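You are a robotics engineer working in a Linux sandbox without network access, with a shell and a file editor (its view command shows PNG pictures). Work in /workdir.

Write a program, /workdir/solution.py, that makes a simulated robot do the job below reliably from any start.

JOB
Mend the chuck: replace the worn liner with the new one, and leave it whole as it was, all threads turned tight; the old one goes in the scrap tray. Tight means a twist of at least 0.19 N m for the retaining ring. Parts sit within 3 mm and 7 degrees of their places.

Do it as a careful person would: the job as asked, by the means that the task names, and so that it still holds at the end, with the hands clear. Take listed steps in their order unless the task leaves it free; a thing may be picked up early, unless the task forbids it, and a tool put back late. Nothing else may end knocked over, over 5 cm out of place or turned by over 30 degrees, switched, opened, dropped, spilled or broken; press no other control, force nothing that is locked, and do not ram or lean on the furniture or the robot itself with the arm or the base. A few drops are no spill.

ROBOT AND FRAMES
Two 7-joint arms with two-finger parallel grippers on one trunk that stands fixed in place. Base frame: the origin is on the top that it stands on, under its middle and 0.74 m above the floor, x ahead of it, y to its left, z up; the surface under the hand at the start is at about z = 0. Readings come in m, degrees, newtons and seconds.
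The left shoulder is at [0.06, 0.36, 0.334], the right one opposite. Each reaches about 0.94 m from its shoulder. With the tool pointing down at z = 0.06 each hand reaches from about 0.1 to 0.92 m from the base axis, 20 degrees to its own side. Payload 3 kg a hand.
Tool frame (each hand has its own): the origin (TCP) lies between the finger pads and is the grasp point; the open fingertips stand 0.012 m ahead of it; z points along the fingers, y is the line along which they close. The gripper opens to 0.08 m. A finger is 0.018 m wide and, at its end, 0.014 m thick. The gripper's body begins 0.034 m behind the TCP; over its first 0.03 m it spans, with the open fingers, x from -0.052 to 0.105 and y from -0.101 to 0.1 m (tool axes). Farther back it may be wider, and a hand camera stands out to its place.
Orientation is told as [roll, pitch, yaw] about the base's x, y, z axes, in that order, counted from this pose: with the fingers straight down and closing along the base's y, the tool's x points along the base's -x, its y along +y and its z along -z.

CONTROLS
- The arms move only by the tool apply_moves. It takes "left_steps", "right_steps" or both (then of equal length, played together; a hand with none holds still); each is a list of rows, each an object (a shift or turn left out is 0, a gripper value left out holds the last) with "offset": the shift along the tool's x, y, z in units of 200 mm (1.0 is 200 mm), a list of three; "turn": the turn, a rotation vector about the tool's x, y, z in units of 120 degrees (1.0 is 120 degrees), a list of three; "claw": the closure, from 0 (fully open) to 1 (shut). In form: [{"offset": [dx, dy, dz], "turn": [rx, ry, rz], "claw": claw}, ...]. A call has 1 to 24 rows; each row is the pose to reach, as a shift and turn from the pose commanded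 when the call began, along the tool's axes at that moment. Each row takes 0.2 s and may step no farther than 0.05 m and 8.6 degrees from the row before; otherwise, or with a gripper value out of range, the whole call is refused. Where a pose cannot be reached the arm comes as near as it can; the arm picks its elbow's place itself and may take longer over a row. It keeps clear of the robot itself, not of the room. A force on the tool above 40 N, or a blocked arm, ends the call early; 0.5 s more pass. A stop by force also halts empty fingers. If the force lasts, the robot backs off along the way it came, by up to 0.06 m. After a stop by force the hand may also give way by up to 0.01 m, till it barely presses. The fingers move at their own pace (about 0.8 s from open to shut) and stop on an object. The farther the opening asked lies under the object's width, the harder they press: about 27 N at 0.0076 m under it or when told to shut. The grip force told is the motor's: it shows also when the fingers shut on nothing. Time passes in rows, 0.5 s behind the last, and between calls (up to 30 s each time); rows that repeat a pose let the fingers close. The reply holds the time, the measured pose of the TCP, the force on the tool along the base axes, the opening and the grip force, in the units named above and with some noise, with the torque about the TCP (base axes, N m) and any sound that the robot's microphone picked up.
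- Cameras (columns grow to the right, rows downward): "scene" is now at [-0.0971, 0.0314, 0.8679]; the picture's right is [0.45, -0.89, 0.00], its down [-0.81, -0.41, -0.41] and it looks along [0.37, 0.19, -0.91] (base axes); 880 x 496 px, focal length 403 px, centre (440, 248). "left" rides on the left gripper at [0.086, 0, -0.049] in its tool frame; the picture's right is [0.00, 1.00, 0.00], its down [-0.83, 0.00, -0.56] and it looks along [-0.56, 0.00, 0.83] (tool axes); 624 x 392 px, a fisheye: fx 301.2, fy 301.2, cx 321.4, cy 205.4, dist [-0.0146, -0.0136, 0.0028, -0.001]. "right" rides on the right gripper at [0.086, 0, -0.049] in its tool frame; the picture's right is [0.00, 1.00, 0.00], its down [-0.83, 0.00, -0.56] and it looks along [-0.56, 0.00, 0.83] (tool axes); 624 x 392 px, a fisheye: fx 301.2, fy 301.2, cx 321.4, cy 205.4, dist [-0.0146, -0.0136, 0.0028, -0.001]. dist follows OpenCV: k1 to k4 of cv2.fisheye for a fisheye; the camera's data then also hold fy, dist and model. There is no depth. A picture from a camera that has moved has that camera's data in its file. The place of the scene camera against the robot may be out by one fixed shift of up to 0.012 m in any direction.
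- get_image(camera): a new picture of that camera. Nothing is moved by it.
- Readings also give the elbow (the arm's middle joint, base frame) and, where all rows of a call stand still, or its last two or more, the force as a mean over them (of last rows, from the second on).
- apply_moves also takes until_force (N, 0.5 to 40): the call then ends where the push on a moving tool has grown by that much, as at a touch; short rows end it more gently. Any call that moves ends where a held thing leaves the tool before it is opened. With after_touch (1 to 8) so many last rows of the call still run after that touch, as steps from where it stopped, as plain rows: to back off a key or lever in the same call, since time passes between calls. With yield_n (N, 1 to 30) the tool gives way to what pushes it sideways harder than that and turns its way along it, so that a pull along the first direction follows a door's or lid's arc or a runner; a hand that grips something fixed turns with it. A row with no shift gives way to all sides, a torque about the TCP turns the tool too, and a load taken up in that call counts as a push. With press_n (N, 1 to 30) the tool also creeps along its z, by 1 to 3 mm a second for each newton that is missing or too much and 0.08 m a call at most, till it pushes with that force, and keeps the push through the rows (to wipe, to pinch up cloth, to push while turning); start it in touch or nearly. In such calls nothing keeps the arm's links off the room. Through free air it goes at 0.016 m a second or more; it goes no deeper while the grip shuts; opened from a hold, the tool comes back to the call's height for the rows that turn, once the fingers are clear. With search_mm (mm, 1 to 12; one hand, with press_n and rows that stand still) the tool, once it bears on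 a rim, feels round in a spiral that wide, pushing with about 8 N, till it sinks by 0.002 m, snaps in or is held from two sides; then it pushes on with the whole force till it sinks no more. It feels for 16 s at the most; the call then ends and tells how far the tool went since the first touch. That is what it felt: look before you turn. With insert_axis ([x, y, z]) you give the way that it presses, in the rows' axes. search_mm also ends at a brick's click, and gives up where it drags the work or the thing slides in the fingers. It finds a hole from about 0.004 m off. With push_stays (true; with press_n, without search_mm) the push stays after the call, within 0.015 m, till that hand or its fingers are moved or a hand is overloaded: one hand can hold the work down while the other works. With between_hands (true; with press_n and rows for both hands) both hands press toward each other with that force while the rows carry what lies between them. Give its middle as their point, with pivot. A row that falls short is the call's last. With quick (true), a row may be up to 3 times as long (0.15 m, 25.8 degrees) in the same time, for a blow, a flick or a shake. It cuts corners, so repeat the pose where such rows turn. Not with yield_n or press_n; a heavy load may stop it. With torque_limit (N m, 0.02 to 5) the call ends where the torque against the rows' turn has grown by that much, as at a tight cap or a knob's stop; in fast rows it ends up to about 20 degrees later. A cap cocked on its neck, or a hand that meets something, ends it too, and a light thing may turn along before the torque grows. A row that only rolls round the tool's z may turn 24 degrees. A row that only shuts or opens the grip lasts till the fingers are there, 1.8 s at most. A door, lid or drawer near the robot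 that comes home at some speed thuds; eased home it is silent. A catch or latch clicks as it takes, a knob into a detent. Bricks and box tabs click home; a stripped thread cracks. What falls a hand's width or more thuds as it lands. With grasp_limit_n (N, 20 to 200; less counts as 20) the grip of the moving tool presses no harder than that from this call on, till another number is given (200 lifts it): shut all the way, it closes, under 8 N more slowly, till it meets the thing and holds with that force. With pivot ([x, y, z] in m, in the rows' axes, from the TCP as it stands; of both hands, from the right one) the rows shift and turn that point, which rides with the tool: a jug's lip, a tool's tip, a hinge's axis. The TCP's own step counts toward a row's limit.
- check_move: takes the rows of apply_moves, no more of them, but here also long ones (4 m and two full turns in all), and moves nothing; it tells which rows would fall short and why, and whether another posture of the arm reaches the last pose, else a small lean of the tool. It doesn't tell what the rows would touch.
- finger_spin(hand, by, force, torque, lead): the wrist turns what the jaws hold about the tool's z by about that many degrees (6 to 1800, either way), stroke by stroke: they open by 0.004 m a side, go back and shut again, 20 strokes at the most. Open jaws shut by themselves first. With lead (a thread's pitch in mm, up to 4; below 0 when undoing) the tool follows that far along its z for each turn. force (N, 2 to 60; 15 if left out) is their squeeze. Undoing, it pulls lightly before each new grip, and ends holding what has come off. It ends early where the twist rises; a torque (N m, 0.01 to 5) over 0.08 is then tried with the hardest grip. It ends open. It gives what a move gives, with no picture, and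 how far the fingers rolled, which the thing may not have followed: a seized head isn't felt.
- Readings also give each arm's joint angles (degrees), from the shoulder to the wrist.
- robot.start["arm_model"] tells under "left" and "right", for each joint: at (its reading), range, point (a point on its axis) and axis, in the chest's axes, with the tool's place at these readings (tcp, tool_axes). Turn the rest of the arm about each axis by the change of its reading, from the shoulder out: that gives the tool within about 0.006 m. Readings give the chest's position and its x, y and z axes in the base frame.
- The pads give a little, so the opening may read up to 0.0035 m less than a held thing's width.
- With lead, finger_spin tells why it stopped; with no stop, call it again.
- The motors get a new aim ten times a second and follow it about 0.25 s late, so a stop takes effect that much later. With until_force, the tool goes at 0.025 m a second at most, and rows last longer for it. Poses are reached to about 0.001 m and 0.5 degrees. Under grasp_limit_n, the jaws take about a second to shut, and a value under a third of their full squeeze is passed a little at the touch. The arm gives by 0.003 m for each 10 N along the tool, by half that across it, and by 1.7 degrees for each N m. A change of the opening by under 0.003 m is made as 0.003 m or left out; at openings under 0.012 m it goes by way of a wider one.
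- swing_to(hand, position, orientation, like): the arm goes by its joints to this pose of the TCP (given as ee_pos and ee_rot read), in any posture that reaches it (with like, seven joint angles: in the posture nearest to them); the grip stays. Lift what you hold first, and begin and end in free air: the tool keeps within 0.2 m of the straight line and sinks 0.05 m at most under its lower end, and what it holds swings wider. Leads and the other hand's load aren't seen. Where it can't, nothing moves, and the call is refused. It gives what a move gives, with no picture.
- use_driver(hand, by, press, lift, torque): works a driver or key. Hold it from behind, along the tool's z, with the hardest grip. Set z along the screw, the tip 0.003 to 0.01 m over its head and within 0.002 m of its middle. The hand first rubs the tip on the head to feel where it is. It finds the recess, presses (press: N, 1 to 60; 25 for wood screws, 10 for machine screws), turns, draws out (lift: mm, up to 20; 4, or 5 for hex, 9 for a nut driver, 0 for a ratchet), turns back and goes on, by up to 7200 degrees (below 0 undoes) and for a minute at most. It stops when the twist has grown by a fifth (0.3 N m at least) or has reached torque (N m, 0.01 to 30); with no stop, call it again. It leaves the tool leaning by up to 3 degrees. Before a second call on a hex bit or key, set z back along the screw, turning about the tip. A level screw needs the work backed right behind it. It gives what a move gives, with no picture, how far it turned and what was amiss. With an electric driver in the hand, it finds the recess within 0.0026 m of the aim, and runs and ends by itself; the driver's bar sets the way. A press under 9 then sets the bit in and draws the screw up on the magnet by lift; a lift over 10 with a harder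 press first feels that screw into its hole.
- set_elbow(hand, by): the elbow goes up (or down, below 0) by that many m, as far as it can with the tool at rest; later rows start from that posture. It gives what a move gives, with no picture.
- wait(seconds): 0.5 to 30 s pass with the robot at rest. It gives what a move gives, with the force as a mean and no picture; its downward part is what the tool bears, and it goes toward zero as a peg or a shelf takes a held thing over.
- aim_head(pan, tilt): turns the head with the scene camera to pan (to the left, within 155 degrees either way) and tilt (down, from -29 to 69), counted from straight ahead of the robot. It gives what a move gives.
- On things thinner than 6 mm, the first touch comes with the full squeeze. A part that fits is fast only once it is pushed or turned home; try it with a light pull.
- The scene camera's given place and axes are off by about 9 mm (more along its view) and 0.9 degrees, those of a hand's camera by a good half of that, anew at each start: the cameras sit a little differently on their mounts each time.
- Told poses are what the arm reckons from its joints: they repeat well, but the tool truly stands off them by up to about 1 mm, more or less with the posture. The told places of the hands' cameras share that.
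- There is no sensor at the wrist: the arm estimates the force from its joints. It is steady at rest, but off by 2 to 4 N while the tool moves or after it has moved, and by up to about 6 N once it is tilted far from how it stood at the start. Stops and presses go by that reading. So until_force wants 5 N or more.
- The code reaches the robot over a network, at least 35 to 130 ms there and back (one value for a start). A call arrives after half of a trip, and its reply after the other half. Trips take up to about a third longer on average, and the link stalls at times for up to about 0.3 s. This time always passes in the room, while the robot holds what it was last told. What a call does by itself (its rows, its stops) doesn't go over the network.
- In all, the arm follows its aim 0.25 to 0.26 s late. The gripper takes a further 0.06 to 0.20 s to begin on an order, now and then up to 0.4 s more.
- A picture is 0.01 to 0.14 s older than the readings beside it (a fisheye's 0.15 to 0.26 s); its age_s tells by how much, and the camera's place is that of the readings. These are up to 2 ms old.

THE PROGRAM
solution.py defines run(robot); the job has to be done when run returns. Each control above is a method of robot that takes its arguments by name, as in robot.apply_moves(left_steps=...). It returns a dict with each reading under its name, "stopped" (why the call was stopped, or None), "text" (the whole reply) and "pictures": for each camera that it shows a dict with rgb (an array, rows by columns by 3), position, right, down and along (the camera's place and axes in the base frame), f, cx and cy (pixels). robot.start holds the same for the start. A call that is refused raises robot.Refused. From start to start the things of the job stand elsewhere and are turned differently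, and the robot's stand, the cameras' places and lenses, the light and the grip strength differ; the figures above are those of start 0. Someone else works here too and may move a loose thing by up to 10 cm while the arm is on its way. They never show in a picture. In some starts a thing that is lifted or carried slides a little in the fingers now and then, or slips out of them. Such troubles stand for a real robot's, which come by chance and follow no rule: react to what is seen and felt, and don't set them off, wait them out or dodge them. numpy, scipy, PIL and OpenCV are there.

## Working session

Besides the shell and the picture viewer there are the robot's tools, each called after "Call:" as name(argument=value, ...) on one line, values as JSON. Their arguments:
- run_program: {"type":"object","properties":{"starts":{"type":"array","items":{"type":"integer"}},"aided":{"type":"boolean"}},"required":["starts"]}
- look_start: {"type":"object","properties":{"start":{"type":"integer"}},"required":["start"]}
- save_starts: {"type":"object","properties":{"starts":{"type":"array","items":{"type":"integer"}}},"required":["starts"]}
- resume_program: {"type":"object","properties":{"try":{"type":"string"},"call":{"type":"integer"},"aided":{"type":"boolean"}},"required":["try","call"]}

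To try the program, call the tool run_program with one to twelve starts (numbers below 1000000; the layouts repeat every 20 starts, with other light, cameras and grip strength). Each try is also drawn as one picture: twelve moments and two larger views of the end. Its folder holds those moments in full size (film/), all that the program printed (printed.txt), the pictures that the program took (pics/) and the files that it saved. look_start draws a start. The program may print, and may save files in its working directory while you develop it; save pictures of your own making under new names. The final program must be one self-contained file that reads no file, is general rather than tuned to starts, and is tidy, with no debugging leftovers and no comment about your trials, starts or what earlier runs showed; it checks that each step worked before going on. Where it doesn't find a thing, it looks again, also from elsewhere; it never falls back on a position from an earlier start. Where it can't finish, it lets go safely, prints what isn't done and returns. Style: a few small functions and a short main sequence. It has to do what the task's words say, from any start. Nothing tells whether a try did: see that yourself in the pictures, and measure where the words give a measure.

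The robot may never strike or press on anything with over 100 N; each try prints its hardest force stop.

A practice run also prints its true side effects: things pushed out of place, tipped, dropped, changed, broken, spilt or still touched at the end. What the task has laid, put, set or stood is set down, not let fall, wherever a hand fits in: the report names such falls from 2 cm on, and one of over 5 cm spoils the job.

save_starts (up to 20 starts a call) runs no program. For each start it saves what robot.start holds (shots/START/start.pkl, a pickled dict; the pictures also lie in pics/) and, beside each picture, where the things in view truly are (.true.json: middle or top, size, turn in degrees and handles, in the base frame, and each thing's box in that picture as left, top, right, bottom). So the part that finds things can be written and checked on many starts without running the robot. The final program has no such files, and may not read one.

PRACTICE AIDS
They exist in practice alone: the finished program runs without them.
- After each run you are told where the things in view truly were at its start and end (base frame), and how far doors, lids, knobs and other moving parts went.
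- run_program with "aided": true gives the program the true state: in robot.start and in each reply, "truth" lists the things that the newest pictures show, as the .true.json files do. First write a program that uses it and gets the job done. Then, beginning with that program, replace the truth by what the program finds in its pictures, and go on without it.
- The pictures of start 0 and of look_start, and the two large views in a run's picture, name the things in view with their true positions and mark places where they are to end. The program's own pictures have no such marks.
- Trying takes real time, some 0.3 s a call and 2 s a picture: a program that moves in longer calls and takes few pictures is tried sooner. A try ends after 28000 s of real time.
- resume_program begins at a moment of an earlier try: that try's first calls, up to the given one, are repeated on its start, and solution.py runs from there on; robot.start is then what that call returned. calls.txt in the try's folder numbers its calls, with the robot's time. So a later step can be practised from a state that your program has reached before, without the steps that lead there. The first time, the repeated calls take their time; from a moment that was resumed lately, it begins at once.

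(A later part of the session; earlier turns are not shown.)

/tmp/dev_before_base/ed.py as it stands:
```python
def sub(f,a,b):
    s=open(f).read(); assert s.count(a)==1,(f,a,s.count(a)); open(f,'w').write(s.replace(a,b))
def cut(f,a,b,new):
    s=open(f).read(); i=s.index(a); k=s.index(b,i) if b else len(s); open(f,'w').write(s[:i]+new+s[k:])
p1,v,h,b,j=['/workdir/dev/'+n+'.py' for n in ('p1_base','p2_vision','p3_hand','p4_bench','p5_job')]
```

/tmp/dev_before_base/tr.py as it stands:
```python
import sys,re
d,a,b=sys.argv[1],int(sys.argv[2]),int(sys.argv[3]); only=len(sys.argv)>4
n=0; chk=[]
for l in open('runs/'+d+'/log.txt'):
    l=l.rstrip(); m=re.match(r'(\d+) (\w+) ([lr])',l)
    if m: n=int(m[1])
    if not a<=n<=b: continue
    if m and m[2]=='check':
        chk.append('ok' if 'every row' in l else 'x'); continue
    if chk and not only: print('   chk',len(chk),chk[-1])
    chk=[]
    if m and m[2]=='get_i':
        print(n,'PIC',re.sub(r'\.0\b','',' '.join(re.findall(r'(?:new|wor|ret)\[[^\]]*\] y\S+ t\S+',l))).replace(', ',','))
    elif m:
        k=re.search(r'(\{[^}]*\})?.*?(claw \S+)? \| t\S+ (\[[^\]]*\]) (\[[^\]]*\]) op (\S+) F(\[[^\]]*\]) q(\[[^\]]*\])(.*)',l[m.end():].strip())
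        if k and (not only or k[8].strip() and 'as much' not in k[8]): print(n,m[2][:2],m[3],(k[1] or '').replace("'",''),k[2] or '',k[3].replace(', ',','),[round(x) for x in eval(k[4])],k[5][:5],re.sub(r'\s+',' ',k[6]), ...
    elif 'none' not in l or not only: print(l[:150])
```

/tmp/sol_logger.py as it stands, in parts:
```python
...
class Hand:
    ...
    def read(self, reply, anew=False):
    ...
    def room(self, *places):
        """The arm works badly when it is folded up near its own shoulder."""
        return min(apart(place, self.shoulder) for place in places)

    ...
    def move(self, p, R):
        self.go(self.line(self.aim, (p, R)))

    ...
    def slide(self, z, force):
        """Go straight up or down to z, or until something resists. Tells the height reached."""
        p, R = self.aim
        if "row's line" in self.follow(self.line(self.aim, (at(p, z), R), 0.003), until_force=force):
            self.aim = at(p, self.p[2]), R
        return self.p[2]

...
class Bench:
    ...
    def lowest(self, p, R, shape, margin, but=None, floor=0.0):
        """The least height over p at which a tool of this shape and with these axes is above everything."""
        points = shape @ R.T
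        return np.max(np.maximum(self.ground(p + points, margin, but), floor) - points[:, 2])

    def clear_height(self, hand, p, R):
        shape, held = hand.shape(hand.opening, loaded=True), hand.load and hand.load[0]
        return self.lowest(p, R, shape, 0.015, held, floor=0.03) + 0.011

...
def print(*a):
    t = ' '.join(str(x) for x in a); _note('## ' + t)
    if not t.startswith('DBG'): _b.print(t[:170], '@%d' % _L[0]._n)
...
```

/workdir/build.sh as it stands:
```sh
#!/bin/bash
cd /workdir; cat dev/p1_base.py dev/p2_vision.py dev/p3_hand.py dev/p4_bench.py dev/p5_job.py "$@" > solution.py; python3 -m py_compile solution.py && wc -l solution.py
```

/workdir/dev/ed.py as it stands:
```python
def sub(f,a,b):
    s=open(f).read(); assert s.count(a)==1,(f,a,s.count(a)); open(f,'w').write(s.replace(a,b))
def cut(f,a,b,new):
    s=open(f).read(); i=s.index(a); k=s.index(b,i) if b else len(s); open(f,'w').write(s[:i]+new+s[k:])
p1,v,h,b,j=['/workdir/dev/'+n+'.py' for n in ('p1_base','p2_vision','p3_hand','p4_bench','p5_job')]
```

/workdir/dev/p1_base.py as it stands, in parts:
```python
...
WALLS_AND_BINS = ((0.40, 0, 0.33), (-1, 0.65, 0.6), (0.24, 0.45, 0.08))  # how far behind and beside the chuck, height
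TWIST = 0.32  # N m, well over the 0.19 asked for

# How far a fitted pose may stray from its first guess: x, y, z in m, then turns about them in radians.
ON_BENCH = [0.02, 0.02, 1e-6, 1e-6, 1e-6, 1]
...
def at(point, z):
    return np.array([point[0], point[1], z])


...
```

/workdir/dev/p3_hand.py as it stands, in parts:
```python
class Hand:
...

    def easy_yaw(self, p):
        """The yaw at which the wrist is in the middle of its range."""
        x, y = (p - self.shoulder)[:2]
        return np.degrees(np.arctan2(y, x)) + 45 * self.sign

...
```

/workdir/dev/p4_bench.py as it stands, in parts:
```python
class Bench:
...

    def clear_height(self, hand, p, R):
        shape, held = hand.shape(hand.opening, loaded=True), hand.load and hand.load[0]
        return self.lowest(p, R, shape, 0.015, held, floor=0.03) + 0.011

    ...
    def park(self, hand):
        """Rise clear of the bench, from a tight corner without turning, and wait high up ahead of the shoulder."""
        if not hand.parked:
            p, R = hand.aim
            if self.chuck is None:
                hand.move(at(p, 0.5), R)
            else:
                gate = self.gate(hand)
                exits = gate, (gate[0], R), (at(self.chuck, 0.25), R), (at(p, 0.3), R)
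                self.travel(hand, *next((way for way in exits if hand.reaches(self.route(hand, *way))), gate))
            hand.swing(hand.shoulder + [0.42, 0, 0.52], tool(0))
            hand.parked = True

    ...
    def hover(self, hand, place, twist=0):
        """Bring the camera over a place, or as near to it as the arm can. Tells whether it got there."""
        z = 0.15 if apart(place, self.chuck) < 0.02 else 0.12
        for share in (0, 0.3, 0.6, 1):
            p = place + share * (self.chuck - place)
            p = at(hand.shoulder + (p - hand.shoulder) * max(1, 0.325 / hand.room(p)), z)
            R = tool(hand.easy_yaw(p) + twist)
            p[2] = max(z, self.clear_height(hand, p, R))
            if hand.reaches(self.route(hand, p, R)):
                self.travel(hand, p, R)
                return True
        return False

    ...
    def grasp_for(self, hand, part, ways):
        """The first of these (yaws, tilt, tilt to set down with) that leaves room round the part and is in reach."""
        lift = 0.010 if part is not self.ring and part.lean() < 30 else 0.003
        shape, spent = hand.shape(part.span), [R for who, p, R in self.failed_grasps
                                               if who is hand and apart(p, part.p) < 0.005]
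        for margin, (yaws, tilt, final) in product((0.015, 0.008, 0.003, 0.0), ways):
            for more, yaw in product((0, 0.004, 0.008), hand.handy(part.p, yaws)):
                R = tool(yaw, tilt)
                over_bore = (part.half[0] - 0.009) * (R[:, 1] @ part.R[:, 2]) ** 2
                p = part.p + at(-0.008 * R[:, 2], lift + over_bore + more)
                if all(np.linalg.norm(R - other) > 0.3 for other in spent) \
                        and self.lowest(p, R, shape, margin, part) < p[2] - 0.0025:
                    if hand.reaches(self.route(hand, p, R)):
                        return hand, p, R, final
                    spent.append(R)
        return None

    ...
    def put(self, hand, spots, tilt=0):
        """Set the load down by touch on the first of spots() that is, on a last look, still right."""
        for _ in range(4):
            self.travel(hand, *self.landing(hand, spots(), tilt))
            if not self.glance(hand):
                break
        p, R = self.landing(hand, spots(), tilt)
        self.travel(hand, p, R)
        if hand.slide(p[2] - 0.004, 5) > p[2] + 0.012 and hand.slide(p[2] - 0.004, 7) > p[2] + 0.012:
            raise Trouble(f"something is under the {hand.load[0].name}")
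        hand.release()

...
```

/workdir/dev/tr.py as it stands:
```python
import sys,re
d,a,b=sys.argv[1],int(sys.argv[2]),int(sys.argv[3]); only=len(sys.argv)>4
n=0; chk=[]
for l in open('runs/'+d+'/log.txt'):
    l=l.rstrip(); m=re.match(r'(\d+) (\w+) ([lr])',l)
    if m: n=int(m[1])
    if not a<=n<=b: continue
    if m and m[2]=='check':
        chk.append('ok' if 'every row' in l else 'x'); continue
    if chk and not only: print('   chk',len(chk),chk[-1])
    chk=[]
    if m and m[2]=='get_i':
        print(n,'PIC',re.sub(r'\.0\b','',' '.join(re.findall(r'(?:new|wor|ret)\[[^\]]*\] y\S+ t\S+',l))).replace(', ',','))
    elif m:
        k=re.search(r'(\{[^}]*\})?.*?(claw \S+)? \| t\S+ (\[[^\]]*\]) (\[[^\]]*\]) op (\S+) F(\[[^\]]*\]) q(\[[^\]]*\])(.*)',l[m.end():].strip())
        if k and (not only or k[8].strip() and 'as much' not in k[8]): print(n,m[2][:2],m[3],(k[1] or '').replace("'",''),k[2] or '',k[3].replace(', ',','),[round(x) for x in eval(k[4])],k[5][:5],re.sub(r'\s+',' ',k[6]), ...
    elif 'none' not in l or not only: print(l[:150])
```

```bash
cd /workdir && cp -r dev /tmp/dev_backup_044 && cat > /tmp/e.py <<'E'
exec(open('/workdir/dev/ed.py').read())
sub(b,'''    def clear_height(self, hand, p, R):
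        shape, held = hand.shape(hand.opening, loaded=True), hand.load and hand.load[0]
        return self.lowest(p, R, shape, 0.015, held, floor=0.03) + 0.011''','''    def clear_height(self, hand, p, R):
        shape, held = hand.shape(hand.opening, loaded=True), hand.load and hand.load[0]
        return self.lowest(p, R, shape, 0.015, held, floor=0.02) + SAG''')
sub(b,'''        if hand.slide(p[2] - 0.004, 5) > p[2] + 0.012 and hand.slide(p[2] - 0.004, 7) > p[2] + 0.012:''','''        if hand.slide(p[2] - 0.004, 5) > p[2] + 0.012 and hand.slide(p[2] - 0.004, 7) > p[2] + SAG:''')
sub(b,'product((0, 0.004, 0.008), hand.handy','product((0, 0.003, 0.006, 0.008), hand.handy')
sub(p1,'''TWIST = 0.32  # N m, well over the 0.19 asked for
''','''TWIST = 0.32  # N m, well over the 0.19 asked for
SAG = 0.02  # room for a part that slides down in the fingers
''')
E
python3 /tmp/e.py && ./build.sh dev/logger.py && python3 dev/fake.py 60 2>&1 | tail -5
```

```text
919 solution.py
('ring', np.str_('lie')) {1: 171, 2: 146, 3: 2, 5: 1, 7: 1}
('new liner', np.str_('flip')) {0: 134, 1: 11, 'neither hand': 1}
('new liner', np.str_('up')) {0: 148, 1: 16}
('ring', np.str_('up')) {0: 128, 'neither hand': 2, 1: 15}
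('ring', np.str_('flip')) {2: 102, 3: 30, 6: 1, 'neither hand': 1}
```

Call:
run_program(starts=[248,221,228,258,259,260,261,262,263,264,265,266])

```text
start 248: the program ran to its end; ended at 432 s after 193 calls; force stops 0; side effects: none; picture: runs/046_start248/film.png
truly, at the start (base frame, m): new liner middle [0.285, -0.236, 0.013], turned 76.0 degrees; retaining ring middle [0.33, -0.09, 0.077], turned -90.0 degrees; worn liner middle [0.33, -0.09, 0.073], turned -90.0 degrees; scrap tray top [0.222, 0.076, 0.004], turned -70.0 degrees; leaflet middle [0.584, -0.108, 0.133], turned -105.0 degrees; serviced bin middle [0.632, -0.63, 0.038], turned -92.0 degrees
truly, at the end (base frame, m): new liner middle [0.33, -0.09, 0.073], turned 90.0 degrees; retaining ring middle [0.33, -0.09, 0.077], turned -44.0 degrees; worn liner middle [0.222, 0.076, 0.017], turned -121.0 degrees; scrap tray top [0.222, 0.075, 0.004], turned -70.0 degrees
the chuck is mended @193

start 221: the program ran to its end; ended at 387 s after 186 calls; force stops 1, the hardest at 40 N; side effects: none; picture: runs/046_start221/film.png
truly, at the start (base frame, m): new liner middle [0.231, -0.244, 0.013], turned 7.0 degrees; retaining ring middle [0.18, -0.04, 0.077], turned -90.0 degrees; worn liner middle [0.18, -0.04, 0.073], turned -90.0 degrees; scrap tray top [0.177, 0.135, 0.004], turned -61.0 degrees; leaflet middle [0.448, 0.053, 0.133], turned -91.0 degrees; serviced bin middle [0.482, -0.58, 0.038], turned -92.0 degrees; scrap tray middle [0.177, 0.135, 0.014], turned -61.0 degrees
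truly, at the end (base frame, m): new liner middle [0.18, -0.04, 0.073], turned 31.0 degrees; retaining ring middle [0.18, -0.04, 0.077], turned -84.0 degrees; worn liner middle [0.18, 0.134, 0.017], turned -30.0 degrees; scrap tray top [0.177, 0.135, 0.004], turned -61.0 degrees
the chuck is mended @186

start 228: the program ran to its end; ended at 387 s after 191 calls; force stops 0; side effects: none; picture: runs/046_start228/film.png
truly, at the start (base frame, m): new liner middle [0.285, -0.236, 0.013], turned 76.0 degrees; retaining ring middle [0.33, -0.09, 0.077], turned -90.0 degrees; worn liner middle [0.33, -0.09, 0.073], turned -90.0 degrees; scrap tray top [0.222, 0.076, 0.004], turned -70.0 degrees; leaflet middle [0.584, -0.108, 0.133], turned -105.0 degrees; serviced bin middle [0.632, -0.63, 0.038], turned -92.0 degrees; waiting bin middle [0.64, 0.46, 0.038], turned -87.0 degrees
truly, at the end (base frame, m): new liner middle [0.33, -0.09, 0.073], turned 90.0 degrees; retaining ring middle [0.33, -0.09, 0.077], turned -28.0 degrees; worn liner middle [0.222, 0.076, 0.017], turned -120.0 degrees; scrap tray top [0.223, 0.076, 0.004], turned -70.0 degrees
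the chuck is mended @191

start 258: the program ran to its end; ended at 370 s after 181 calls; force stops 0; side effects: none; picture: runs/046_start258/film.png
truly, at the start (base frame, m): new liner middle [0.281, 0.149, 0.013], turned 7.0 degrees; retaining ring middle [0.33, 0.06, 0.077], turned -90.0 degrees; worn liner middle [0.33, 0.06, 0.073], turned -90.0 degrees; scrap tray top [0.322, 0.281, 0.004], turned -72.0 degrees; leaflet middle [0.584, -0.074, 0.133], turned -83.0 degrees; waiting bin middle [0.64, 0.61, 0.038], turned -87.0 degrees; scrap tray middle [0.322, 0.281, 0.014], turned -72.0 degrees
truly, at the end (base frame, m): new liner middle [0.33, 0.06, 0.073], turned 30.0 degrees; retaining ring middle [0.33, 0.06, 0.077], turned -98.0 degrees; worn liner middle [0.322, 0.281, 0.017], turned -30.0 degrees; scrap tray top [0.322, 0.282, 0.004], turned -72.0 degrees
the chuck is mended @181

start 259: the program ran to its end; ended at 410 s after 207 calls; force stops 0; side effects: none; picture: runs/046_start259/film.png
truly, at the start (base frame, m): new liner middle [0.215, -0.297, 0.013], turned 53.0 degrees; retaining ring middle [0.28, -0.09, 0.077], turned -90.0 degrees; worn liner middle [0.28, -0.09, 0.073], turned -90.0 degrees; scrap tray top [0.155, 0.015, 0.004], turned -104.0 degrees; leaflet middle [0.521, -0.054, 0.133], turned -99.0 degrees; serviced bin middle [0.582, -0.63, 0.038], turned -92.0 degrees
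truly, at the end (base frame, m): new liner middle [0.28, -0.09, 0.073], turned 89.0 degrees; retaining ring middle [0.28, -0.09, 0.077], turned -124.0 degrees; worn liner middle [0.154, 0.009, 0.017], turned -148.0 degrees; scrap tray top [0.155, 0.015, 0.004], turned -104.0 degrees
survey_bench: the left hand was held up: out of reach @1
survey_bench: the left hand was held up: out of reach @4
survey_bench: the left hand was held up: out of reach @7
the chuck is mended @207

start 260: the program ran to its end; ended at 368 s after 176 calls; force stops 0; side effects: none; picture: runs/046_start260/film.png
truly, at the start (base frame, m): new liner middle [0.175, 0.049, 0.013], turned 94.0 degrees; retaining ring middle [0.33, 0.06, 0.077], turned -90.0 degrees; worn liner middle [0.33, 0.06, 0.073], turned -90.0 degrees; scrap tray top [0.304, 0.319, 0.004], turned -53.0 degrees; leaflet middle [0.555, 0.04, 0.133], turned -97.0 degrees; waiting bin middle [0.64, 0.61, 0.038], turned -87.0 degrees; scrap tray middle [0.304, 0.319, 0.014], turned -53.0 degrees
truly, at the end (base frame, m): new liner middle [0.33, 0.06, 0.073], turned 91.0 degrees; retaining ring middle [0.33, 0.06, 0.077], turned 172.0 degrees; worn liner middle [0.306, 0.319, 0.017], turned -150.0 degrees; scrap tray top [0.304, 0.319, 0.004], turned -53.0 degrees
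the chuck is mended @176

start 261: the program ran to its end; ended at 375 s after 186 calls; force stops 0; side effects: none; picture: runs/046_start261/film.png
truly, at the start (base frame, m): new liner middle [0.231, -0.244, 0.013], turned 7.0 degrees; retaining ring middle [0.18, -0.04, 0.077], turned -90.0 degrees; worn liner middle [0.18, -0.04, 0.073], turned -90.0 degrees; scrap tray top [0.177, 0.135, 0.004], turned -61.0 degrees; leaflet middle [0.448, 0.053, 0.133], turned -91.0 degrees; serviced bin middle [0.482, -0.58, 0.038], turned -92.0 degrees; scrap tray middle [0.177, 0.135, 0.014], turned -61.0 degrees
truly, at the end (base frame, m): new liner middle [0.18, -0.04, 0.073], turned 29.0 degrees; retaining ring middle [0.18, -0.04, 0.077], turned -98.0 degrees; worn liner middle [0.178, 0.134, 0.017], turned -30.0 degrees; scrap tray top [0.177, 0.135, 0.004], turned -61.0 degrees
the chuck is mended @186

start 262: the program ran to its end; ended at 413 s after 194 calls; force stops 0; side effects: none; picture: runs/046_start262/film.png
truly, at the start (base frame, m): new liner middle [0.21, -0.113, 0.013], turned -5.0 degrees; retaining ring middle [0.33, -0.09, 0.077], turned -90.0 degrees; worn liner middle [0.33, -0.09, 0.073], turned -90.0 degrees; scrap tray top [0.31, 0.068, 0.004], turned -114.0 degrees; leaflet middle [0.584, 0.034, 0.133], turned -76.0 degrees; scrap tray middle [0.31, 0.068, 0.014], turned -114.0 degrees
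truly, at the end (base frame, m): new liner middle [0.33, -0.09, 0.073], turned -29.0 degrees; retaining ring middle [0.33, -0.09, 0.077], turned -98.0 degrees; worn liner middle [0.308, 0.068, 0.017], turned -1.0 degrees; scrap tray top [0.31, 0.068, 0.004], turned -114.0 degrees
the chuck is mended @194

start 263: the program ran to its end; ended at 382 s after 188 calls; force stops 0; side effects: none; picture: runs/046_start263/film.png
truly, at the start (base frame, m): new liner middle [0.184, -0.154, 0.013], turned -124.0 degrees; retaining ring middle [0.28, -0.09, 0.077], turned -90.0 degrees; worn liner middle [0.28, -0.09, 0.073], turned -90.0 degrees; scrap tray top [0.194, 0.07, 0.004], turned -95.0 degrees; leaflet middle [0.571, -0.133, 0.133], turned -85.0 degrees; serviced bin middle [0.582, -0.63, 0.038], turned -92.0 degrees
truly, at the end (base frame, m): new liner middle [0.28, -0.09, 0.073], turned -151.0 degrees; retaining ring middle [0.28, -0.09, 0.077], turned -98.0 degrees; worn liner middle [0.197, 0.071, 0.017], turned -59.0 degrees; scrap tray top [0.194, 0.07, 0.004], turned -95.0 degrees
the chuck is mended @188

start 264: the program ran to its end; ended at 409 s after 195 calls; force stops 0; side effects: none; picture: runs/046_start264/film.png
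truly, at the start (base frame, m): new liner middle [0.365, -0.089, 0.013], turned 85.0 degrees; retaining ring middle [0.28, -0.04, 0.077], turned -90.0 degrees; worn liner middle [0.28, -0.04, 0.073], turned -90.0 degrees; scrap tray top [0.185, 0.154, 0.004], turned -78.0 degrees; leaflet middle [0.551, 0.02, 0.133], turned -93.0 degrees; serviced bin middle [0.582, -0.58, 0.038], turned -92.0 degrees; waiting bin middle [0.59, 0.51, 0.038], turned -87.0 degrees
truly, at the end (base frame, m): new liner middle [0.28, -0.04, 0.073], turned 90.0 degrees; retaining ring middle [0.28, -0.04, 0.077], turned -69.0 degrees; worn liner middle [0.189, 0.155, 0.017], turned -30.0 degrees; scrap tray top [0.185, 0.155, 0.004], turned -77.0 degrees
the chuck is mended @195

start 265: the program ran to its end; ended at 383 s after 184 calls; force stops 0; side effects: none; picture: runs/046_start265/film.png
truly, at the start (base frame, m): new liner middle [0.326, -0.04, 0.013], turned 93.0 degrees; retaining ring middle [0.28, -0.14, 0.077], turned -90.0 degrees; worn liner middle [0.28, -0.14, 0.073], turned -90.0 degrees; scrap tray top [0.13, -0.102, 0.004], turned -103.0 degrees; leaflet middle [0.526, -0.237, 0.133], turned -109.0 degrees; serviced bin middle [0.582, -0.68, 0.038], turned -92.0 degrees
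truly, at the end (base frame, m): new liner middle [0.28, -0.14, 0.073], turned 90.0 degrees; retaining ring middle [0.28, -0.14, 0.077], turned -59.0 degrees; worn liner middle [0.132, -0.103, 0.017], turned -150.0 degrees; scrap tray top [0.13, -0.102, 0.004], turned -103.0 degrees
the chuck is mended @184

start 266: the program ran to its end; ended at 395 s after 190 calls; force stops 0; side effects: none; picture: runs/046_start266/film.png
truly, at the start (base frame, m): new liner middle [0.434, -0.053, 0.013], turned 116.0 degrees; retaining ring middle [0.33, -0.09, 0.077], turned -90.0 degrees; worn liner middle [0.33, -0.09, 0.073], turned -90.0 degrees; scrap tray top [0.238, 0.082, 0.004], turned -52.0 degrees; leaflet middle [0.627, -0.071, 0.133], turned -85.0 degrees; waiting bin middle [0.64, 0.46, 0.038], turned -87.0 degrees
truly, at the end (base frame, m): new liner middle [0.33, -0.09, 0.073], turned 150.0 degrees; retaining ring middle [0.33, -0.09, 0.077], turned -82.0 degrees; worn liner middle [0.237, 0.081, 0.017], turned -90.0 degrees; scrap tray top [0.239, 0.082, 0.004], turned -52.0 degrees
the chuck is mended @190
```

```bash
cd /workdir; head -16 runs/046_start259/log.txt | cut -c1-420; python3 - <<'E'
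import glob,re
# first readings over all logged runs: start pose of each hand
import pickle
for f in sorted(glob.glob('/workdir/shots/*/start.pkl'))[:0]:
    s=pickle.load(open(f,'rb')); print(f[15:20],s['left_ee_pos'],s['right_ee_pos'])
E
grep -l "survey_bench:" runs/0[34]*/printed.txt
```

```text
1 apply l  n8 d[   0.     0.  -219.5] w[0. 0. 0.]  | t2 [0.6278, -0.067, 0.4877] [-0.1, 0.0, -0.1] op 0.0799 F[0 2 1] q[ 36  47   4  23  -3 110  37] left hand out of reach, approached as far as the arm can: row 8 (row 8: the arm is stretched; short by 0.012 m and 0.0 degrees)
## survey_bench: the left hand was held up: out of reach
2 apply l  n1 d[0 0 0] w[0 0 0] claw 0.03 | t3 [0.6274, -0.0667, 0.4878] [0.0, 0.0, 0.0] op 0.0799 F[0 1 1] q[ 36  47   4  23  -3 110  37] 
3 apply r  n1 d[0 0 0] w[0 0 0] claw 0.03 | t4 [0.3616, -0.432, 0.2915] [0.0, 0.0, 0.0] op 0.0799 F[ 0 -1  0] q[  5 -44 -19 162 -15  61  -1] 
4 apply l  n1 d[  0.   -0.  -12.3] w[0. 0. 0.]  | t5 [0.6264, -0.0658, 0.4911] [-0.1, -0.1, 0.0] op 0.0799 F[-1  2  0] q[ 36  47   4  24  -3 110  37] left hand out of reach, approached as far as the arm can: row 1 (row 1: the arm is stretched; short by 0.01 m and 0.0 degrees)
## survey_bench: the left hand was held up: out of reach
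5 apply l  n1 d[0 0 0] w[0 0 0] claw 0.03 | t6 [0.6265, -0.0661, 0.4904] [0.0, 0.0, 0.0] op 0.0799 F[0 2 0] q[ 36  47   4  24  -3 110  37] 
6 apply r  n1 d[0 0 0] w[0 0 0] claw 0.03 | t6 [0.3616, -0.4319, 0.2915] [0.0, 0.0, 0.0] op 0.0799 F[ 0 -1  0] q[  5 -44 -19 162 -15  61  -1] 
7 apply l  n1 d[-0.  -0.  -8.9] w[ 0. -0.  0.]  | t7 [0.6254, -0.0657, 0.4923] [0.0, 0.0, 0.0] op 0.0799 F[0 2 0] q[ 36  46   3  24  -3 110  37] left hand out of reach, approached as far as the arm can: row 1 (row 1: the arm is stretched; short by 0.006 m and 0.0 degrees)
## survey_bench: the left hand was held up: out of reach
8 apply l  n1 d[0 0 0] w[0 0 0] claw 0.03 | t8 [0.6253, -0.0657, 0.4924] [0.0, 0.0, 0.0] op 0.0799 F[0 2 1] q[ 36  46   3  24  -3 110  37] 
9 apply r  n1 d[0 0 0] w[0 0 0] claw 0.03 | t8 [0.3616, -0.4319, 0.2915] [0.0, 0.0, 0.0] op 0.0799 F[ 0 -1  0] q[  5 -44 -19 162 -15  61  -1] 
10 apply l  n1 d[ 0.   0.  -7.7] w[0. 0. 0.]  | t9 [0.6237, -0.0637, 0.4996] [-0.2, -0.4, 0.0] op 0.0799 F[-1  2  1] q[ 36  43   2  30  -2 107  37] 
11 swing l  | t12 [0.4795, 0.36, 0.5206] [0.0, 0.0, 0.0] op 0.0799 F[ 0  2 -1] q[  1 -24   0 116   0  88   0] 
12 apply r  n7 d[   0.     0.  -208.5] w[0. 0. 0.]  | t14 [0.3609, -0.4312, 0.4999] [0.0, -0.1, 0.0] op 0.0799 F[ 0  0 -1] q[  7 -46 -13 133  -9  92  -2] 
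13 swing r  | t17 [0.4797, -0.361, 0.5194] [-0.1, 0.1, -0.1] op 0.0799 F[-1 -1  0] q[  0 -24   0 116   0  88   0] 
runs/036_start144/printed.txt
runs/046_start259/printed.txt
```

View /workdir/runs/046_start259/film.png

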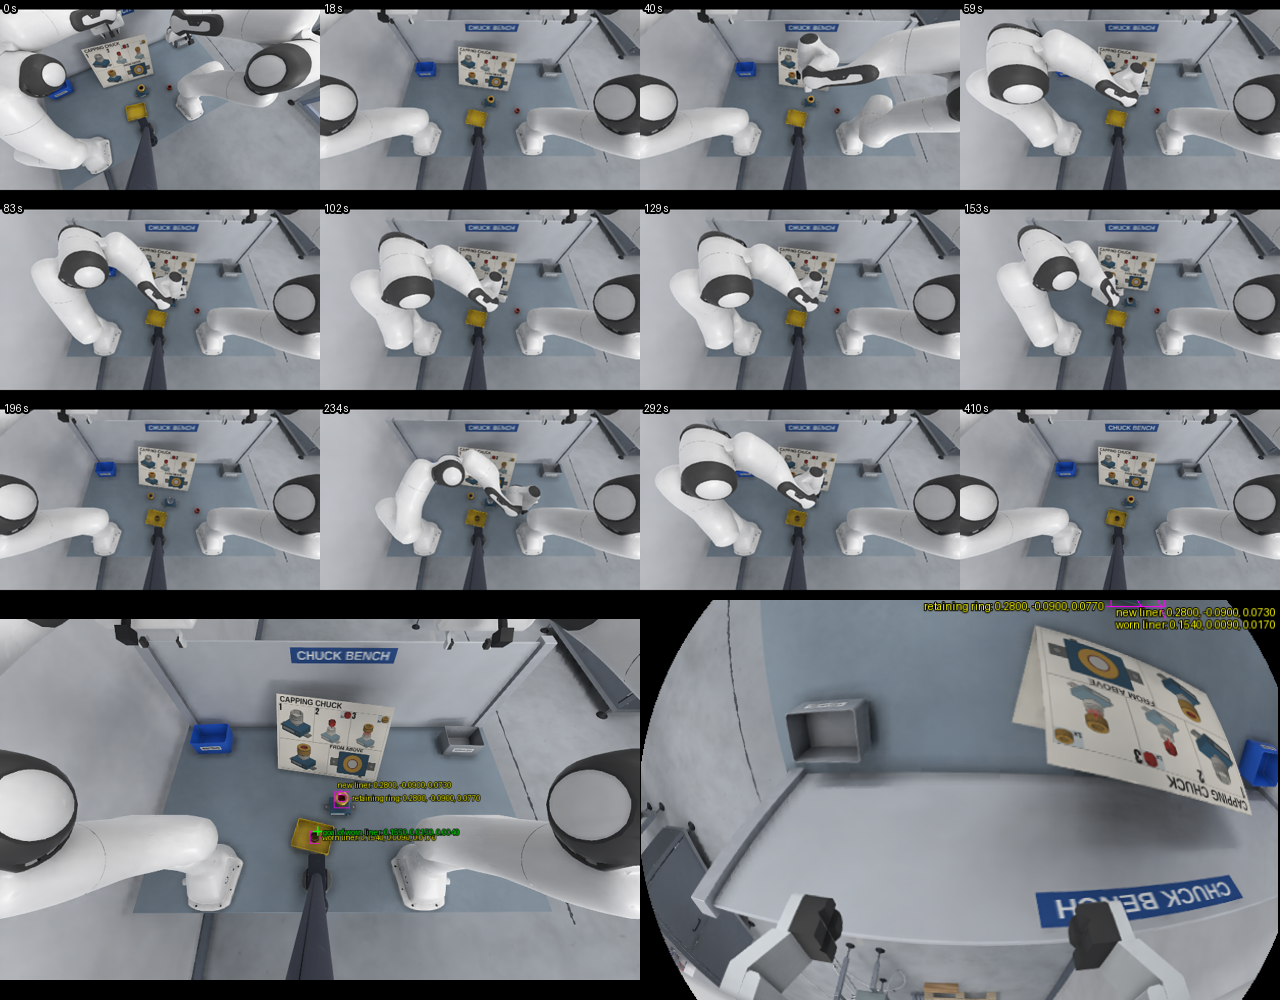

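```bash
cd /workdir && cat > dev/starts.py <<'E'
import glob,json,re,numpy as np
rows=[]
seen=set()
for d in sorted(glob.glob('runs/*_start*')):
    n=int(d.split('start')[1])
    if n in seen: continue
    try:
        for side,sy in(('left',.36),('right',-.36)):
            j=json.load(open(d+'/pics/000_%s.json'%side))
            pos=np.array(j['position']); 
            p=pos+np.array([0.086,0,-0.049])
            rows.append((n,side,*p,np.hypot(p[0]-.06,p[1]-sy)))
        seen.add(n)
    except Exception as e: pass
print(len(seen))
rows.sort(key=lambda r:-r[-1])
for r in rows[:8]+rows[-6:]: print(r[:2],np.round(r[2:],3))
a=np.array([r[2:] for r in rows]); print(a.min(0),a.max(0))
P={}
for r in rows: P.setdefault(r[0],{})[r[1]]=np.array(r[2:5])
print(sorted((round(float(np.linalg.norm((v['left']-v['right'])[:2])),2),n) for n,v in P.items())[:6])
print(sorted((round(float(v['left'][1]),2),n) for n,v in P.items())[:4],sorted((round(float(v['right'][1]),2),n) for n,v in P.items())[-4:])
E
python3 dev/starts.py
```

```text
132
(259, 'left') [ 0.628 -0.067  0.28   0.71 ]
(100, 'right') [0.616 0.054 0.284 0.693]
(119, 'left') [ 0.608 -0.035  0.37   0.676]
(219, 'left') [ 0.601 -0.04   0.328  0.673]
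(139, 'left') [ 0.554 -0.072  0.345  0.657]
(25, 'left') [ 0.587 -0.028  0.323  0.655]
(19, 'left') [ 0.556 -0.065  0.314  0.653]
(151, 'right') [ 0.668 -0.127  0.374  0.651]
(1, 'right') [ 0.394 -0.33   0.282  0.335]
(208, 'right') [ 0.382 -0.344  0.336  0.322]
(125, 'right') [ 0.378 -0.4    0.359  0.321]
(225, 'right') [ 0.376 -0.349  0.344  0.316]
(259, 'right') [ 0.361 -0.432  0.292  0.309]
(219, 'right') [ 0.318 -0.454  0.351  0.275]
[ 0.3185     -0.5426      0.2677      0.27509464] [0.6682     0.5211     0.3779     0.71034027]
[(0.36, 121), (0.36, 262), (0.38, 27), (0.38, 213), (0.38, 217), (0.38, 224)]
[(-0.07, 139), (-0.07, 259), (-0.06, 19), (-0.04, 119)] [(0.04, 240), (0.05, 100), (0.05, 200), (0.06, 238)]
```

```bash
cd /workdir && cat > /tmp/e.py <<'E'
exec(open('/workdir/dev/ed.py').read())
sub(h,'''    def easy_yaw(self, p):''','''    def roomy(self, p, z, farthest=1.0):
        """The place at height z nearest to p at which the arm is neither folded up nor stretched."""
        r = self.room(p)
        return at(self.shoulder + (p - self.shoulder) * np.clip(r, 0.325, farthest) / r, z)

    def easy_yaw(self, p):''')
sub(b,'''                hand.move(at(p, 0.5), R)''','''                hand.move(hand.roomy(p, 0.5, 0.66), R)''')
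sub(b,'''            p = place + share * (self.chuck - place)
            p = at(hand.shoulder + (p - hand.shoulder) * max(1, 0.325 / hand.room(p)), z)
''','''            p = hand.roomy(place + share * (self.chuck - place), z)
''')
E
python3 /tmp/e.py && ./build.sh dev/logger.py
```

```text
923 solution.py
```

Call:
run_program(starts=[259,219,267,268,269,270,271,272,273,274,275,276])

```text
start 259: the program ran to its end; ended at 421 s after 206 calls; force stops 0; side effects: none; picture: runs/047_start259/film.png
truly, at the start (base frame, m): new liner middle [0.215, -0.297, 0.013], turned 53.0 degrees; retaining ring middle [0.28, -0.09, 0.077], turned -90.0 degrees; worn liner middle [0.28, -0.09, 0.073], turned -90.0 degrees; scrap tray top [0.155, 0.015, 0.004], turned -104.0 degrees; leaflet middle [0.521, -0.054, 0.133], turned -99.0 degrees; serviced bin middle [0.582, -0.63, 0.038], turned -92.0 degrees
truly, at the end (base frame, m): new liner middle [0.28, -0.09, 0.073], turned 89.0 degrees; retaining ring middle [0.28, -0.09, 0.077], turned -40.0 degrees; worn liner middle [0.154, 0.012, 0.017], turned -148.0 degrees; scrap tray top [0.155, 0.015, 0.004], turned -104.0 degrees
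screw_ring_on: the ring slipped out of the fingers @167
the chuck is mended @206

start 219: the program ran to its end; ended at 416 s after 209 calls; force stops 0; side effects: none; picture: runs/047_start219/film.png
truly, at the start (base frame, m): new liner middle [0.215, -0.297, 0.013], turned 53.0 degrees; retaining ring middle [0.28, -0.09, 0.077], turned -90.0 degrees; worn liner middle [0.28, -0.09, 0.073], turned -90.0 degrees; scrap tray top [0.155, 0.015, 0.004], turned -104.0 degrees; leaflet middle [0.521, -0.054, 0.133], turned -99.0 degrees
truly, at the end (base frame, m): new liner middle [0.28, -0.09, 0.073], turned 89.0 degrees; retaining ring middle [0.28, -0.09, 0.077], turned -95.0 degrees; worn liner middle [0.158, 0.016, 0.017], turned -150.0 degrees; scrap tray top [0.155, 0.015, 0.004], turned -104.0 degrees
fit_new_liner: the new liner slipped out of the fingers @138
the chuck is mended @209

start 267: the program ran to its end; ended at 424 s after 248 calls; force stops 0; side effects: none; picture: runs/047_start267/film.png
truly, at the start (base frame, m): new liner middle [0.142, -0.226, 0.013], turned 89.0 degrees; retaining ring middle [0.23, -0.09, 0.077], turned -90.0 degrees; worn liner middle [0.23, -0.09, 0.073], turned -90.0 degrees; scrap tray top [0.255, 0.143, 0.004], turned -114.0 degrees; leaflet middle [0.456, -0.214, 0.133], turned -86.0 degrees; serviced bin middle [0.532, -0.63, 0.038], turned -92.0 degrees; scrap tray middle [0.255, 0.143, 0.014], turned -114.0 degrees; waiting bin middle [0.54, 0.46, 0.038], turned -87.0 degrees
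truly, at the end (base frame, m): new liner middle [0.23, -0.09, 0.073], turned 150.0 degrees; retaining ring middle [0.23, -0.09, 0.077], turned -98.0 degrees; worn liner middle [0.255, 0.142, 0.017], turned -60.0 degrees; scrap tray top [0.255, 0.143, 0.004], turned -114.0 degrees
the chuck is mended @248

start 268: the program ran to its end; ended at 518 s after 268 calls; force stops 0; side effects: none; picture: runs/047_start268/film.png
truly, at the start (base frame, m): new liner middle [0.285, -0.236, 0.013], turned 76.0 degrees; retaining ring middle [0.33, -0.09, 0.077], turned -90.0 degrees; worn liner middle [0.33, -0.09, 0.073], turned -90.0 degrees; scrap tray top [0.222, 0.076, 0.004], turned -70.0 degrees; leaflet middle [0.584, -0.108, 0.133], turned -105.0 degrees; serviced bin middle [0.632, -0.63, 0.038], turned -92.0 degrees
truly, at the end (base frame, m): new liner middle [0.33, -0.09, 0.073], turned 88.0 degrees; retaining ring middle [0.33, -0.09, 0.077], turned -35.0 degrees; worn liner middle [0.225, 0.076, 0.017], turned -30.0 degrees; scrap tray top [0.223, 0.076, 0.004], turned -70.0 degrees
screw_ring_on: the ring slipped out of the fingers @169
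the chuck is mended @268

start 269: the program ran to its end; ended at 388 s after 187 calls; force stops 0; side effects: none; picture: runs/047_start269/film.png
truly, at the start (base frame, m): new liner middle [0.411, -0.063, 0.013], turned 45.0 degrees; retaining ring middle [0.33, -0.09, 0.077], turned -90.0 degrees; worn liner middle [0.33, -0.09, 0.073], turned -90.0 degrees; scrap tray top [0.242, 0.145, 0.004], turned -98.0 degrees; leaflet middle [0.601, 0.005, 0.133], turned -99.0 degrees; waiting bin middle [0.64, 0.46, 0.038], turned -87.0 degrees; serviced bin middle [0.632, -0.63, 0.038], turned -92.0 degrees
truly, at the end (base frame, m): new liner middle [0.33, -0.09, 0.073], turned 29.0 degrees; retaining ring middle [0.33, -0.09, 0.077], turned -97.0 degrees; worn liner middle [0.244, 0.145, 0.017], turned -60.0 degrees; scrap tray top [0.242, 0.145, 0.004], turned -98.0 degrees
the chuck is mended @187

start 270: the program ran to its end; ended at 410 s after 198 calls; force stops 0; side effects: none; picture: runs/047_start270/film.png
truly, at the start (base frame, m): new liner middle [0.416, -0.13, 0.013], turned -176.0 degrees; retaining ring middle [0.33, -0.14, 0.077], turned -90.0 degrees; worn liner middle [0.33, -0.14, 0.073], turned -90.0 degrees; scrap tray top [0.332, 0.083, 0.004], turned -65.0 degrees; leaflet middle [0.579, -0.18, 0.133], turned -90.0 degrees; scrap tray middle [0.332, 0.083, 0.014], turned -65.0 degrees; serviced bin middle [0.632, -0.68, 0.038], turned -92.0 degrees
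truly, at the end (base frame, m): new liner middle [0.33, -0.14, 0.073], turned -151.0 degrees; retaining ring middle [0.33, -0.14, 0.077], turned -1.0 degrees; worn liner middle [0.336, 0.084, 0.017], turned -121.0 degrees; scrap tray top [0.333, 0.083, 0.004], turned -65.0 degrees
the chuck is mended @198

start 271: the program ran to its end; ended at 395 s after 198 calls; force stops 0; side effects: none; picture: runs/047_start271/film.png
truly, at the start (base frame, m): new liner middle [0.312, -0.107, 0.013], turned 104.0 degrees; retaining ring middle [0.33, 0.01, 0.077], turned -90.0 degrees; worn liner middle [0.33, 0.01, 0.073], turned -90.0 degrees; scrap tray top [0.256, 0.267, 0.004], turned -124.0 degrees; leaflet middle [0.556, -0.019, 0.133], turned -86.0 degrees; waiting bin middle [0.64, 0.56, 0.038], turned -87.0 degrees
truly, at the end (base frame, m): new liner middle [0.33, 0.01, 0.073], turned 150.0 degrees; retaining ring middle [0.33, 0.01, 0.077], turned -83.0 degrees; worn liner middle [0.259, 0.266, 0.017], turned -90.0 degrees; scrap tray top [0.256, 0.267, 0.004], turned -124.0 degrees
fit_new_liner: the fingers missed the new liner @131
the chuck is mended @198

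start 272: the program ran to its end; ended at 373 s after 186 calls; force stops 0; side effects: none; picture: runs/047_start272/film.png
truly, at the start (base frame, m): new liner middle [0.29, -0.138, 0.013], turned -110.0 degrees; retaining ring middle [0.33, 0.11, 0.077], turned -90.0 degrees; worn liner middle [0.33, 0.11, 0.073], turned -90.0 degrees; scrap tray top [0.238, 0.217, 0.004], turned -72.0 degrees; leaflet middle [0.574, 0.129, 0.133], turned -85.0 degrees
truly, at the end (base frame, m): new liner middle [0.33, 0.11, 0.073], turned -90.0 degrees; retaining ring middle [0.33, 0.11, 0.077], turned -118.0 degrees; worn liner middle [0.24, 0.217, 0.017], turned -30.0 degrees; scrap tray top [0.238, 0.217, 0.004], turned -72.0 degrees
the chuck is mended @186

start 273: the program ran to its end; ended at 398 s after 189 calls; force stops 1, the hardest at 40 N; side effects: none; picture: runs/047_start273/film.png
truly, at the start (base frame, m): new liner middle [0.301, 0.033, 0.013], turned 59.0 degrees; retaining ring middle [0.23, -0.04, 0.077], turned -90.0 degrees; worn liner middle [0.23, -0.04, 0.073], turned -90.0 degrees; scrap tray top [0.209, 0.212, 0.004], turned -73.0 degrees; leaflet middle [0.497, -0.006, 0.133], turned -105.0 degrees; waiting bin middle [0.54, 0.51, 0.038], turned -87.0 degrees
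truly, at the end (base frame, m): new liner middle [0.23, -0.04, 0.073], turned 89.0 degrees; retaining ring middle [0.23, -0.04, 0.077], turned -102.0 degrees; worn liner middle [0.21, 0.211, 0.017], turned -30.0 degrees; scrap tray top [0.209, 0.213, 0.004], turned -73.0 degrees
the chuck is mended @189

start 274: the program ran to its end; ended at 443 s after 217 calls; force stops 0; side effects: none; picture: runs/047_start274/film.png
truly, at the start (base frame, m): new liner middle [0.271, -0.155, 0.013], turned 140.0 degrees; retaining ring middle [0.33, 0.01, 0.077], turned -90.0 degrees; worn liner middle [0.33, 0.01, 0.073], turned -90.0 degrees; scrap tray top [0.204, 0.199, 0.004], turned -53.0 degrees; leaflet middle [0.582, 0.047, 0.133], turned -79.0 degrees; scrap tray middle [0.204, 0.199, 0.014], turned -53.0 degrees; serviced bin middle [0.632, -0.53, 0.038], turned -92.0 degrees
truly, at the end (base frame, m): new liner middle [0.33, 0.01, 0.073], turned 151.0 degrees; retaining ring middle [0.33, 0.01, 0.077], turned -94.0 degrees; worn liner middle [0.203, 0.199, 0.017], turned -150.0 degrees; scrap tray top [0.204, 0.2, 0.004], turned -53.0 degrees
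the chuck is mended @217

start 275: the program ran to its end; ended at 401 s after 200 calls; force stops 0; side effects: none; picture: runs/047_start275/film.png
truly, at the start (base frame, m): new liner middle [0.222, -0.048, 0.013], turned -31.0 degrees; retaining ring middle [0.33, -0.09, 0.077], turned -90.0 degrees; worn liner middle [0.33, -0.09, 0.073], turned -90.0 degrees; scrap tray top [0.255, 0.159, 0.004], turned -73.0 degrees; leaflet middle [0.59, 0.003, 0.133], turned -98.0 degrees; waiting bin middle [0.64, 0.46, 0.038], turned -87.0 degrees
truly, at the end (base frame, m): new liner middle [0.33, -0.09, 0.073], turned -30.0 degrees; retaining ring middle [0.33, -0.09, 0.077], turned -62.0 degrees; worn liner middle [0.254, 0.157, 0.017], turned -120.0 degrees; scrap tray top [0.255, 0.159, 0.004], turned -73.0 degrees
the chuck is mended @200

start 276: the program ran to its end; ended at 354 s after 176 calls; force stops 0; side effects: none; picture: runs/047_start276/film.png
truly, at the start (base frame, m): new liner middle [0.39, 0.084, 0.013], turned 18.0 degrees; retaining ring middle [0.33, 0.01, 0.077], turned -90.0 degrees; worn liner middle [0.33, 0.01, 0.073], turned -90.0 degrees; scrap tray top [0.277, 0.239, 0.004], turned -123.0 degrees; leaflet middle [0.552, -0.006, 0.133], turned -97.0 degrees; scrap tray middle [0.277, 0.239, 0.014], turned -123.0 degrees; waiting bin middle [0.64, 0.56, 0.038], turned -87.0 degrees
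truly, at the end (base frame, m): new liner middle [0.33, 0.01, 0.073], turned 30.0 degrees; retaining ring middle [0.33, 0.01, 0.077], turned -90.0 degrees; worn liner middle [0.278, 0.237, 0.017], turned -89.0 degrees; scrap tray top [0.278, 0.239, 0.004], turned -123.0 degrees
the chuck is mended @176
```

```bash
cd /workdir; for a in "047_start259 163 176" "047_start219 133 146" "047_start268 165 176" "047_start271 122 140"; do echo "== $a"; python3 dev/tr.py $a | grep -v "chk\|PIC" | cut -c1-170; done
```

```text
== 047_start259 163 176
163 ap l   [0.3404,0.0634,0.0722] [0, 0, -100] 0.075 [-2 2 0] [ 43 11 4 154 -2 15 -52] 
164 ap l {until_force: 9}  [0.3404,0.0625,0.0173] [0, 0, -100] 0.075 [0 2 1] [ 46 22 1 151 -1 7 -53] 
165 ap l  claw 1.00 [0.3404,0.0626,0.0171] [0, 0, -100] 0.055 [0 2 1] [ 46 22 1 152 -1 6 -52] 
166 ap l {until_force: 15}  [0.3407,0.0635,0.0364] [0, 0, -100] 0.055 [-1 1 -2] [ 45 18 1 153 -1 9 -53] 
167 ap l   [0.3084,-0.0165,0.1129] [0, 0, -104] 0.000 [-1 2 0] [ 51 8 5 147 -2 24 -47]  STOP 8 (left hand): the held thing left the tool
## screw_ring_on: the ring slipped out of the fingers
168 ap l  claw 0.03 [0.3082,-0.0164,0.1133] [0, 0, -105] 0.077 [-1 2 0] [ 51 8 5 147 -2 24 -47] 
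170 ap l   [0.3083,-0.016,0.1199] [0, 0, -101] 0.077 [-2 3 -2] [ 51 7 5 147 -1 25 -44] 
   LOOK ring [0.3331 0.0135 0.0145] yaw0.9 lean0 moved 38.9
173 ap l  claw 0.05 [0.3084,-0.016,0.1199] [0, 0, -102] 0.077 [-2 3 -2] [ 51 7 5 147 -1 26 -44] 
174 ap l   [0.3333,0.0138,0.0723] [0, 0, -130] 0.077 [-3 0 1] [ 41 14 9 148 -8 18 -73] 
175 ap l   [0.3333,0.0138,0.0723] [0, 0, -130] 0.077 [-3 0 1] [ 41 14 9 148 -8 18 -73] 
   LOOK ring [0.3325 0.013  0.0145] yaw3.8 lean0 moved 0.8
== 047_start219 133 146
   LOOK new liner [ 0.216 -0.296  0.013] yaw52.7 lean0 moved 0.5
134 ap l   [0.216,-0.2956,0.0777] [0, 0, -157] 0.059 [-1 -2 0] [ 38 54 46 95 -48 53 -54] 
135 ap l {until_force: 9}  [0.2167,-0.2952,0.0227] [0, 0, -157] 0.059 [ 0 -2 1] [ 41 60 42 92 -51 49 -53] 
136 ap l  claw 1.00 [0.2167,-0.2952,0.0228] [0, 0, -157] 0.023 [ 0 -1 1] [ 41 60 42 92 -51 49 -53] 
137 ap l {until_force: 15}  [0.2167,-0.2962,0.0432] [0, 0, -157] 0.023 [-2 -1 0] [ 39 58 45 93 -51 51 -53] 
138 ap l   [0.2299,-0.2501,0.063] [0, 0, -149] 0.000 [ 0 -2 -1] [ 33 50 46 104 -49 47 -45]  STOP 4 (left hand): the held thing left the tool
## fit_new_liner: the new liner slipped out of the fingers
139 ap l  claw 0.03 [0.2298,-0.2499,0.0627] [0, 0, -149] 0.078 [ 0 -2 0] [ 33 50 46 104 -49 47 -45] 
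141 ap l   [0.2298,-0.2499,0.1203] [0, 0, -119] 0.078 [-1 -3 0] [ 33 42 45 106 -39 49 -21] 
   LOOK new liner [ 0.219 -0.282  0.013] yaw55.7 lean0 moved 33.7
145 ap l  claw 0.26 [0.2298,-0.2501,0.12] [0, 0, -119] 0.059 [-1 -3 0] [ 33 42 45 106 -39 49 -21] 
146 ap l   [0.2193,-0.2819,0.078] [0, 0, -154] 0.059 [-2 -2 0] [ 36 53 47 98 -48 52 -51] 
== 047_start268 165 176
165 ap l   [0.182,-0.0866,0.0717] [0, 0, -120] 0.075 [0 0 1] [ 59 17 13 144 -12 19 -37] 
166 ap l {until_force: 9}  [0.1827,-0.0868,0.0166] [0, 0, -120] 0.075 [1 0 2] [ 63 27 8 141 -17 12 -32] 
167 ap l  claw 1.00 [0.1827,-0.0869,0.0165] [0, 0, -120] 0.055 [1 1 1] [ 63 27 8 141 -18 12 -32] 
168 ap l {until_force: 15}  [0.1823,-0.0867,0.0357] [0, 0, -120] 0.055 [ 0 0 -3] [ 62 23 10 142 -16 15 -33] 
169 ap l   [0.2797,-0.0884,0.122] [0, 0, -110] 0.001 [-1 1 0] [ 50 13 13 138 -6 29 -42]  STOP 8 (left hand): the held thing left the tool
## screw_ring_on: the ring slipped out of the fingers
170 ap l  claw 0.03 [0.2797,-0.0883,0.1216] [0, 0, -110] 0.077 [0 0 1] [ 50 13 13 138 -6 29 -42] 
172 ap l   [0.2798,-0.0886,0.12] [0, 0, -109] 0.077 [1 0 2] [ 50 14 13 138 -6 29 -40] 
   LOOK ring [ 0.2799 -0.1032  0.0279] yaw34.5 lean90 moved 19.9
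175 ap l   [0.3309,-0.0892,0.1499] [0, 0, -104] 0.077 [2 0 0] [ 47 13 12 132 -4 35 -42] 
== 047_start271 122 140
122 ap l   [0.3134,-0.1063,0.1197] [0, 0, -106] 0.080 [-1 2 0] [ 57 17 4 131 -2 32 -43] 
   LOOK new liner [ 0.3122 -0.1064  0.013 ] yaw44.6 lean0 moved 1.0
125 ap l  claw 0.26 [0.3134,-0.1063,0.1195] [0, 0, -106] 0.059 [-1 1 0] [ 57 17 4 131 -2 32 -43] 
126 ap l   [0.3119,-0.1059,0.0814] [0, 0, -45] 0.059 [1 0 1] [ 70 22 -8 131 7 27 12] 
127 ap l   [0.312,-0.1058,0.0809] [0, 0, -45] 0.059 [0 0 1] [ 70 23 -8 131 7 27 12] 
   LOOK new liner [ 0.3112 -0.1063  0.013 ] yaw-15.5 lean0 moved 1.0
129 ap l   [0.312,-0.1058,0.081] [0, 0, -45] 0.059 [0 0 1] [ 70 23 -8 131 7 27 12] 
130 ap l {until_force: 9}  [0.3116,-0.1065,0.0256] [0, 0, -45] 0.059 [0 0 0] [ 69 31 -6 129 8 20 10] 
131 ap l  claw 1.00 [0.3115,-0.1065,0.0256] [0, 0, -45] 0.000 [0 1 0] [ 69 31 -6 129 8 20 10] 
## fit_new_liner: the fingers missed the new liner
132 ap l  claw 0.03 [0.3115,-0.1064,0.0255] [0, 0, -45] 0.078 [0 0 0] [ 69 31 -6 129 8 20 10] 
134 ap l   [0.312,-0.1058,0.12] [0, 0, -106] 0.078 [1 0 1] [ 55 17 6 132 -4 31 -42] 
   LOOK new liner [ 0.2228 -0.0798  0.013 ] yaw55.5 lean0 moved 92.2
137 ap l  claw 0.26 [0.312,-0.106,0.1198] [0, 0, -106] 0.059 [1 0 1] [ 55 17 6 132 -4 31 -42] 
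138 ap l   [0.2228,-0.0796,0.0776] [0, 0, -95] 0.059 [-1 0 0] [ 63 16 6 143 -4 21 -22] 
139 ap l   [0.2229,-0.0796,0.0774] [0, 0, -95] 0.059 [-1 0 0] [ 63 16 6 143 -4 21 -22] 
   LOOK new liner [ 0.2248 -0.0802  0.013 ] yaw55.6 lean0 moved 2.0
```

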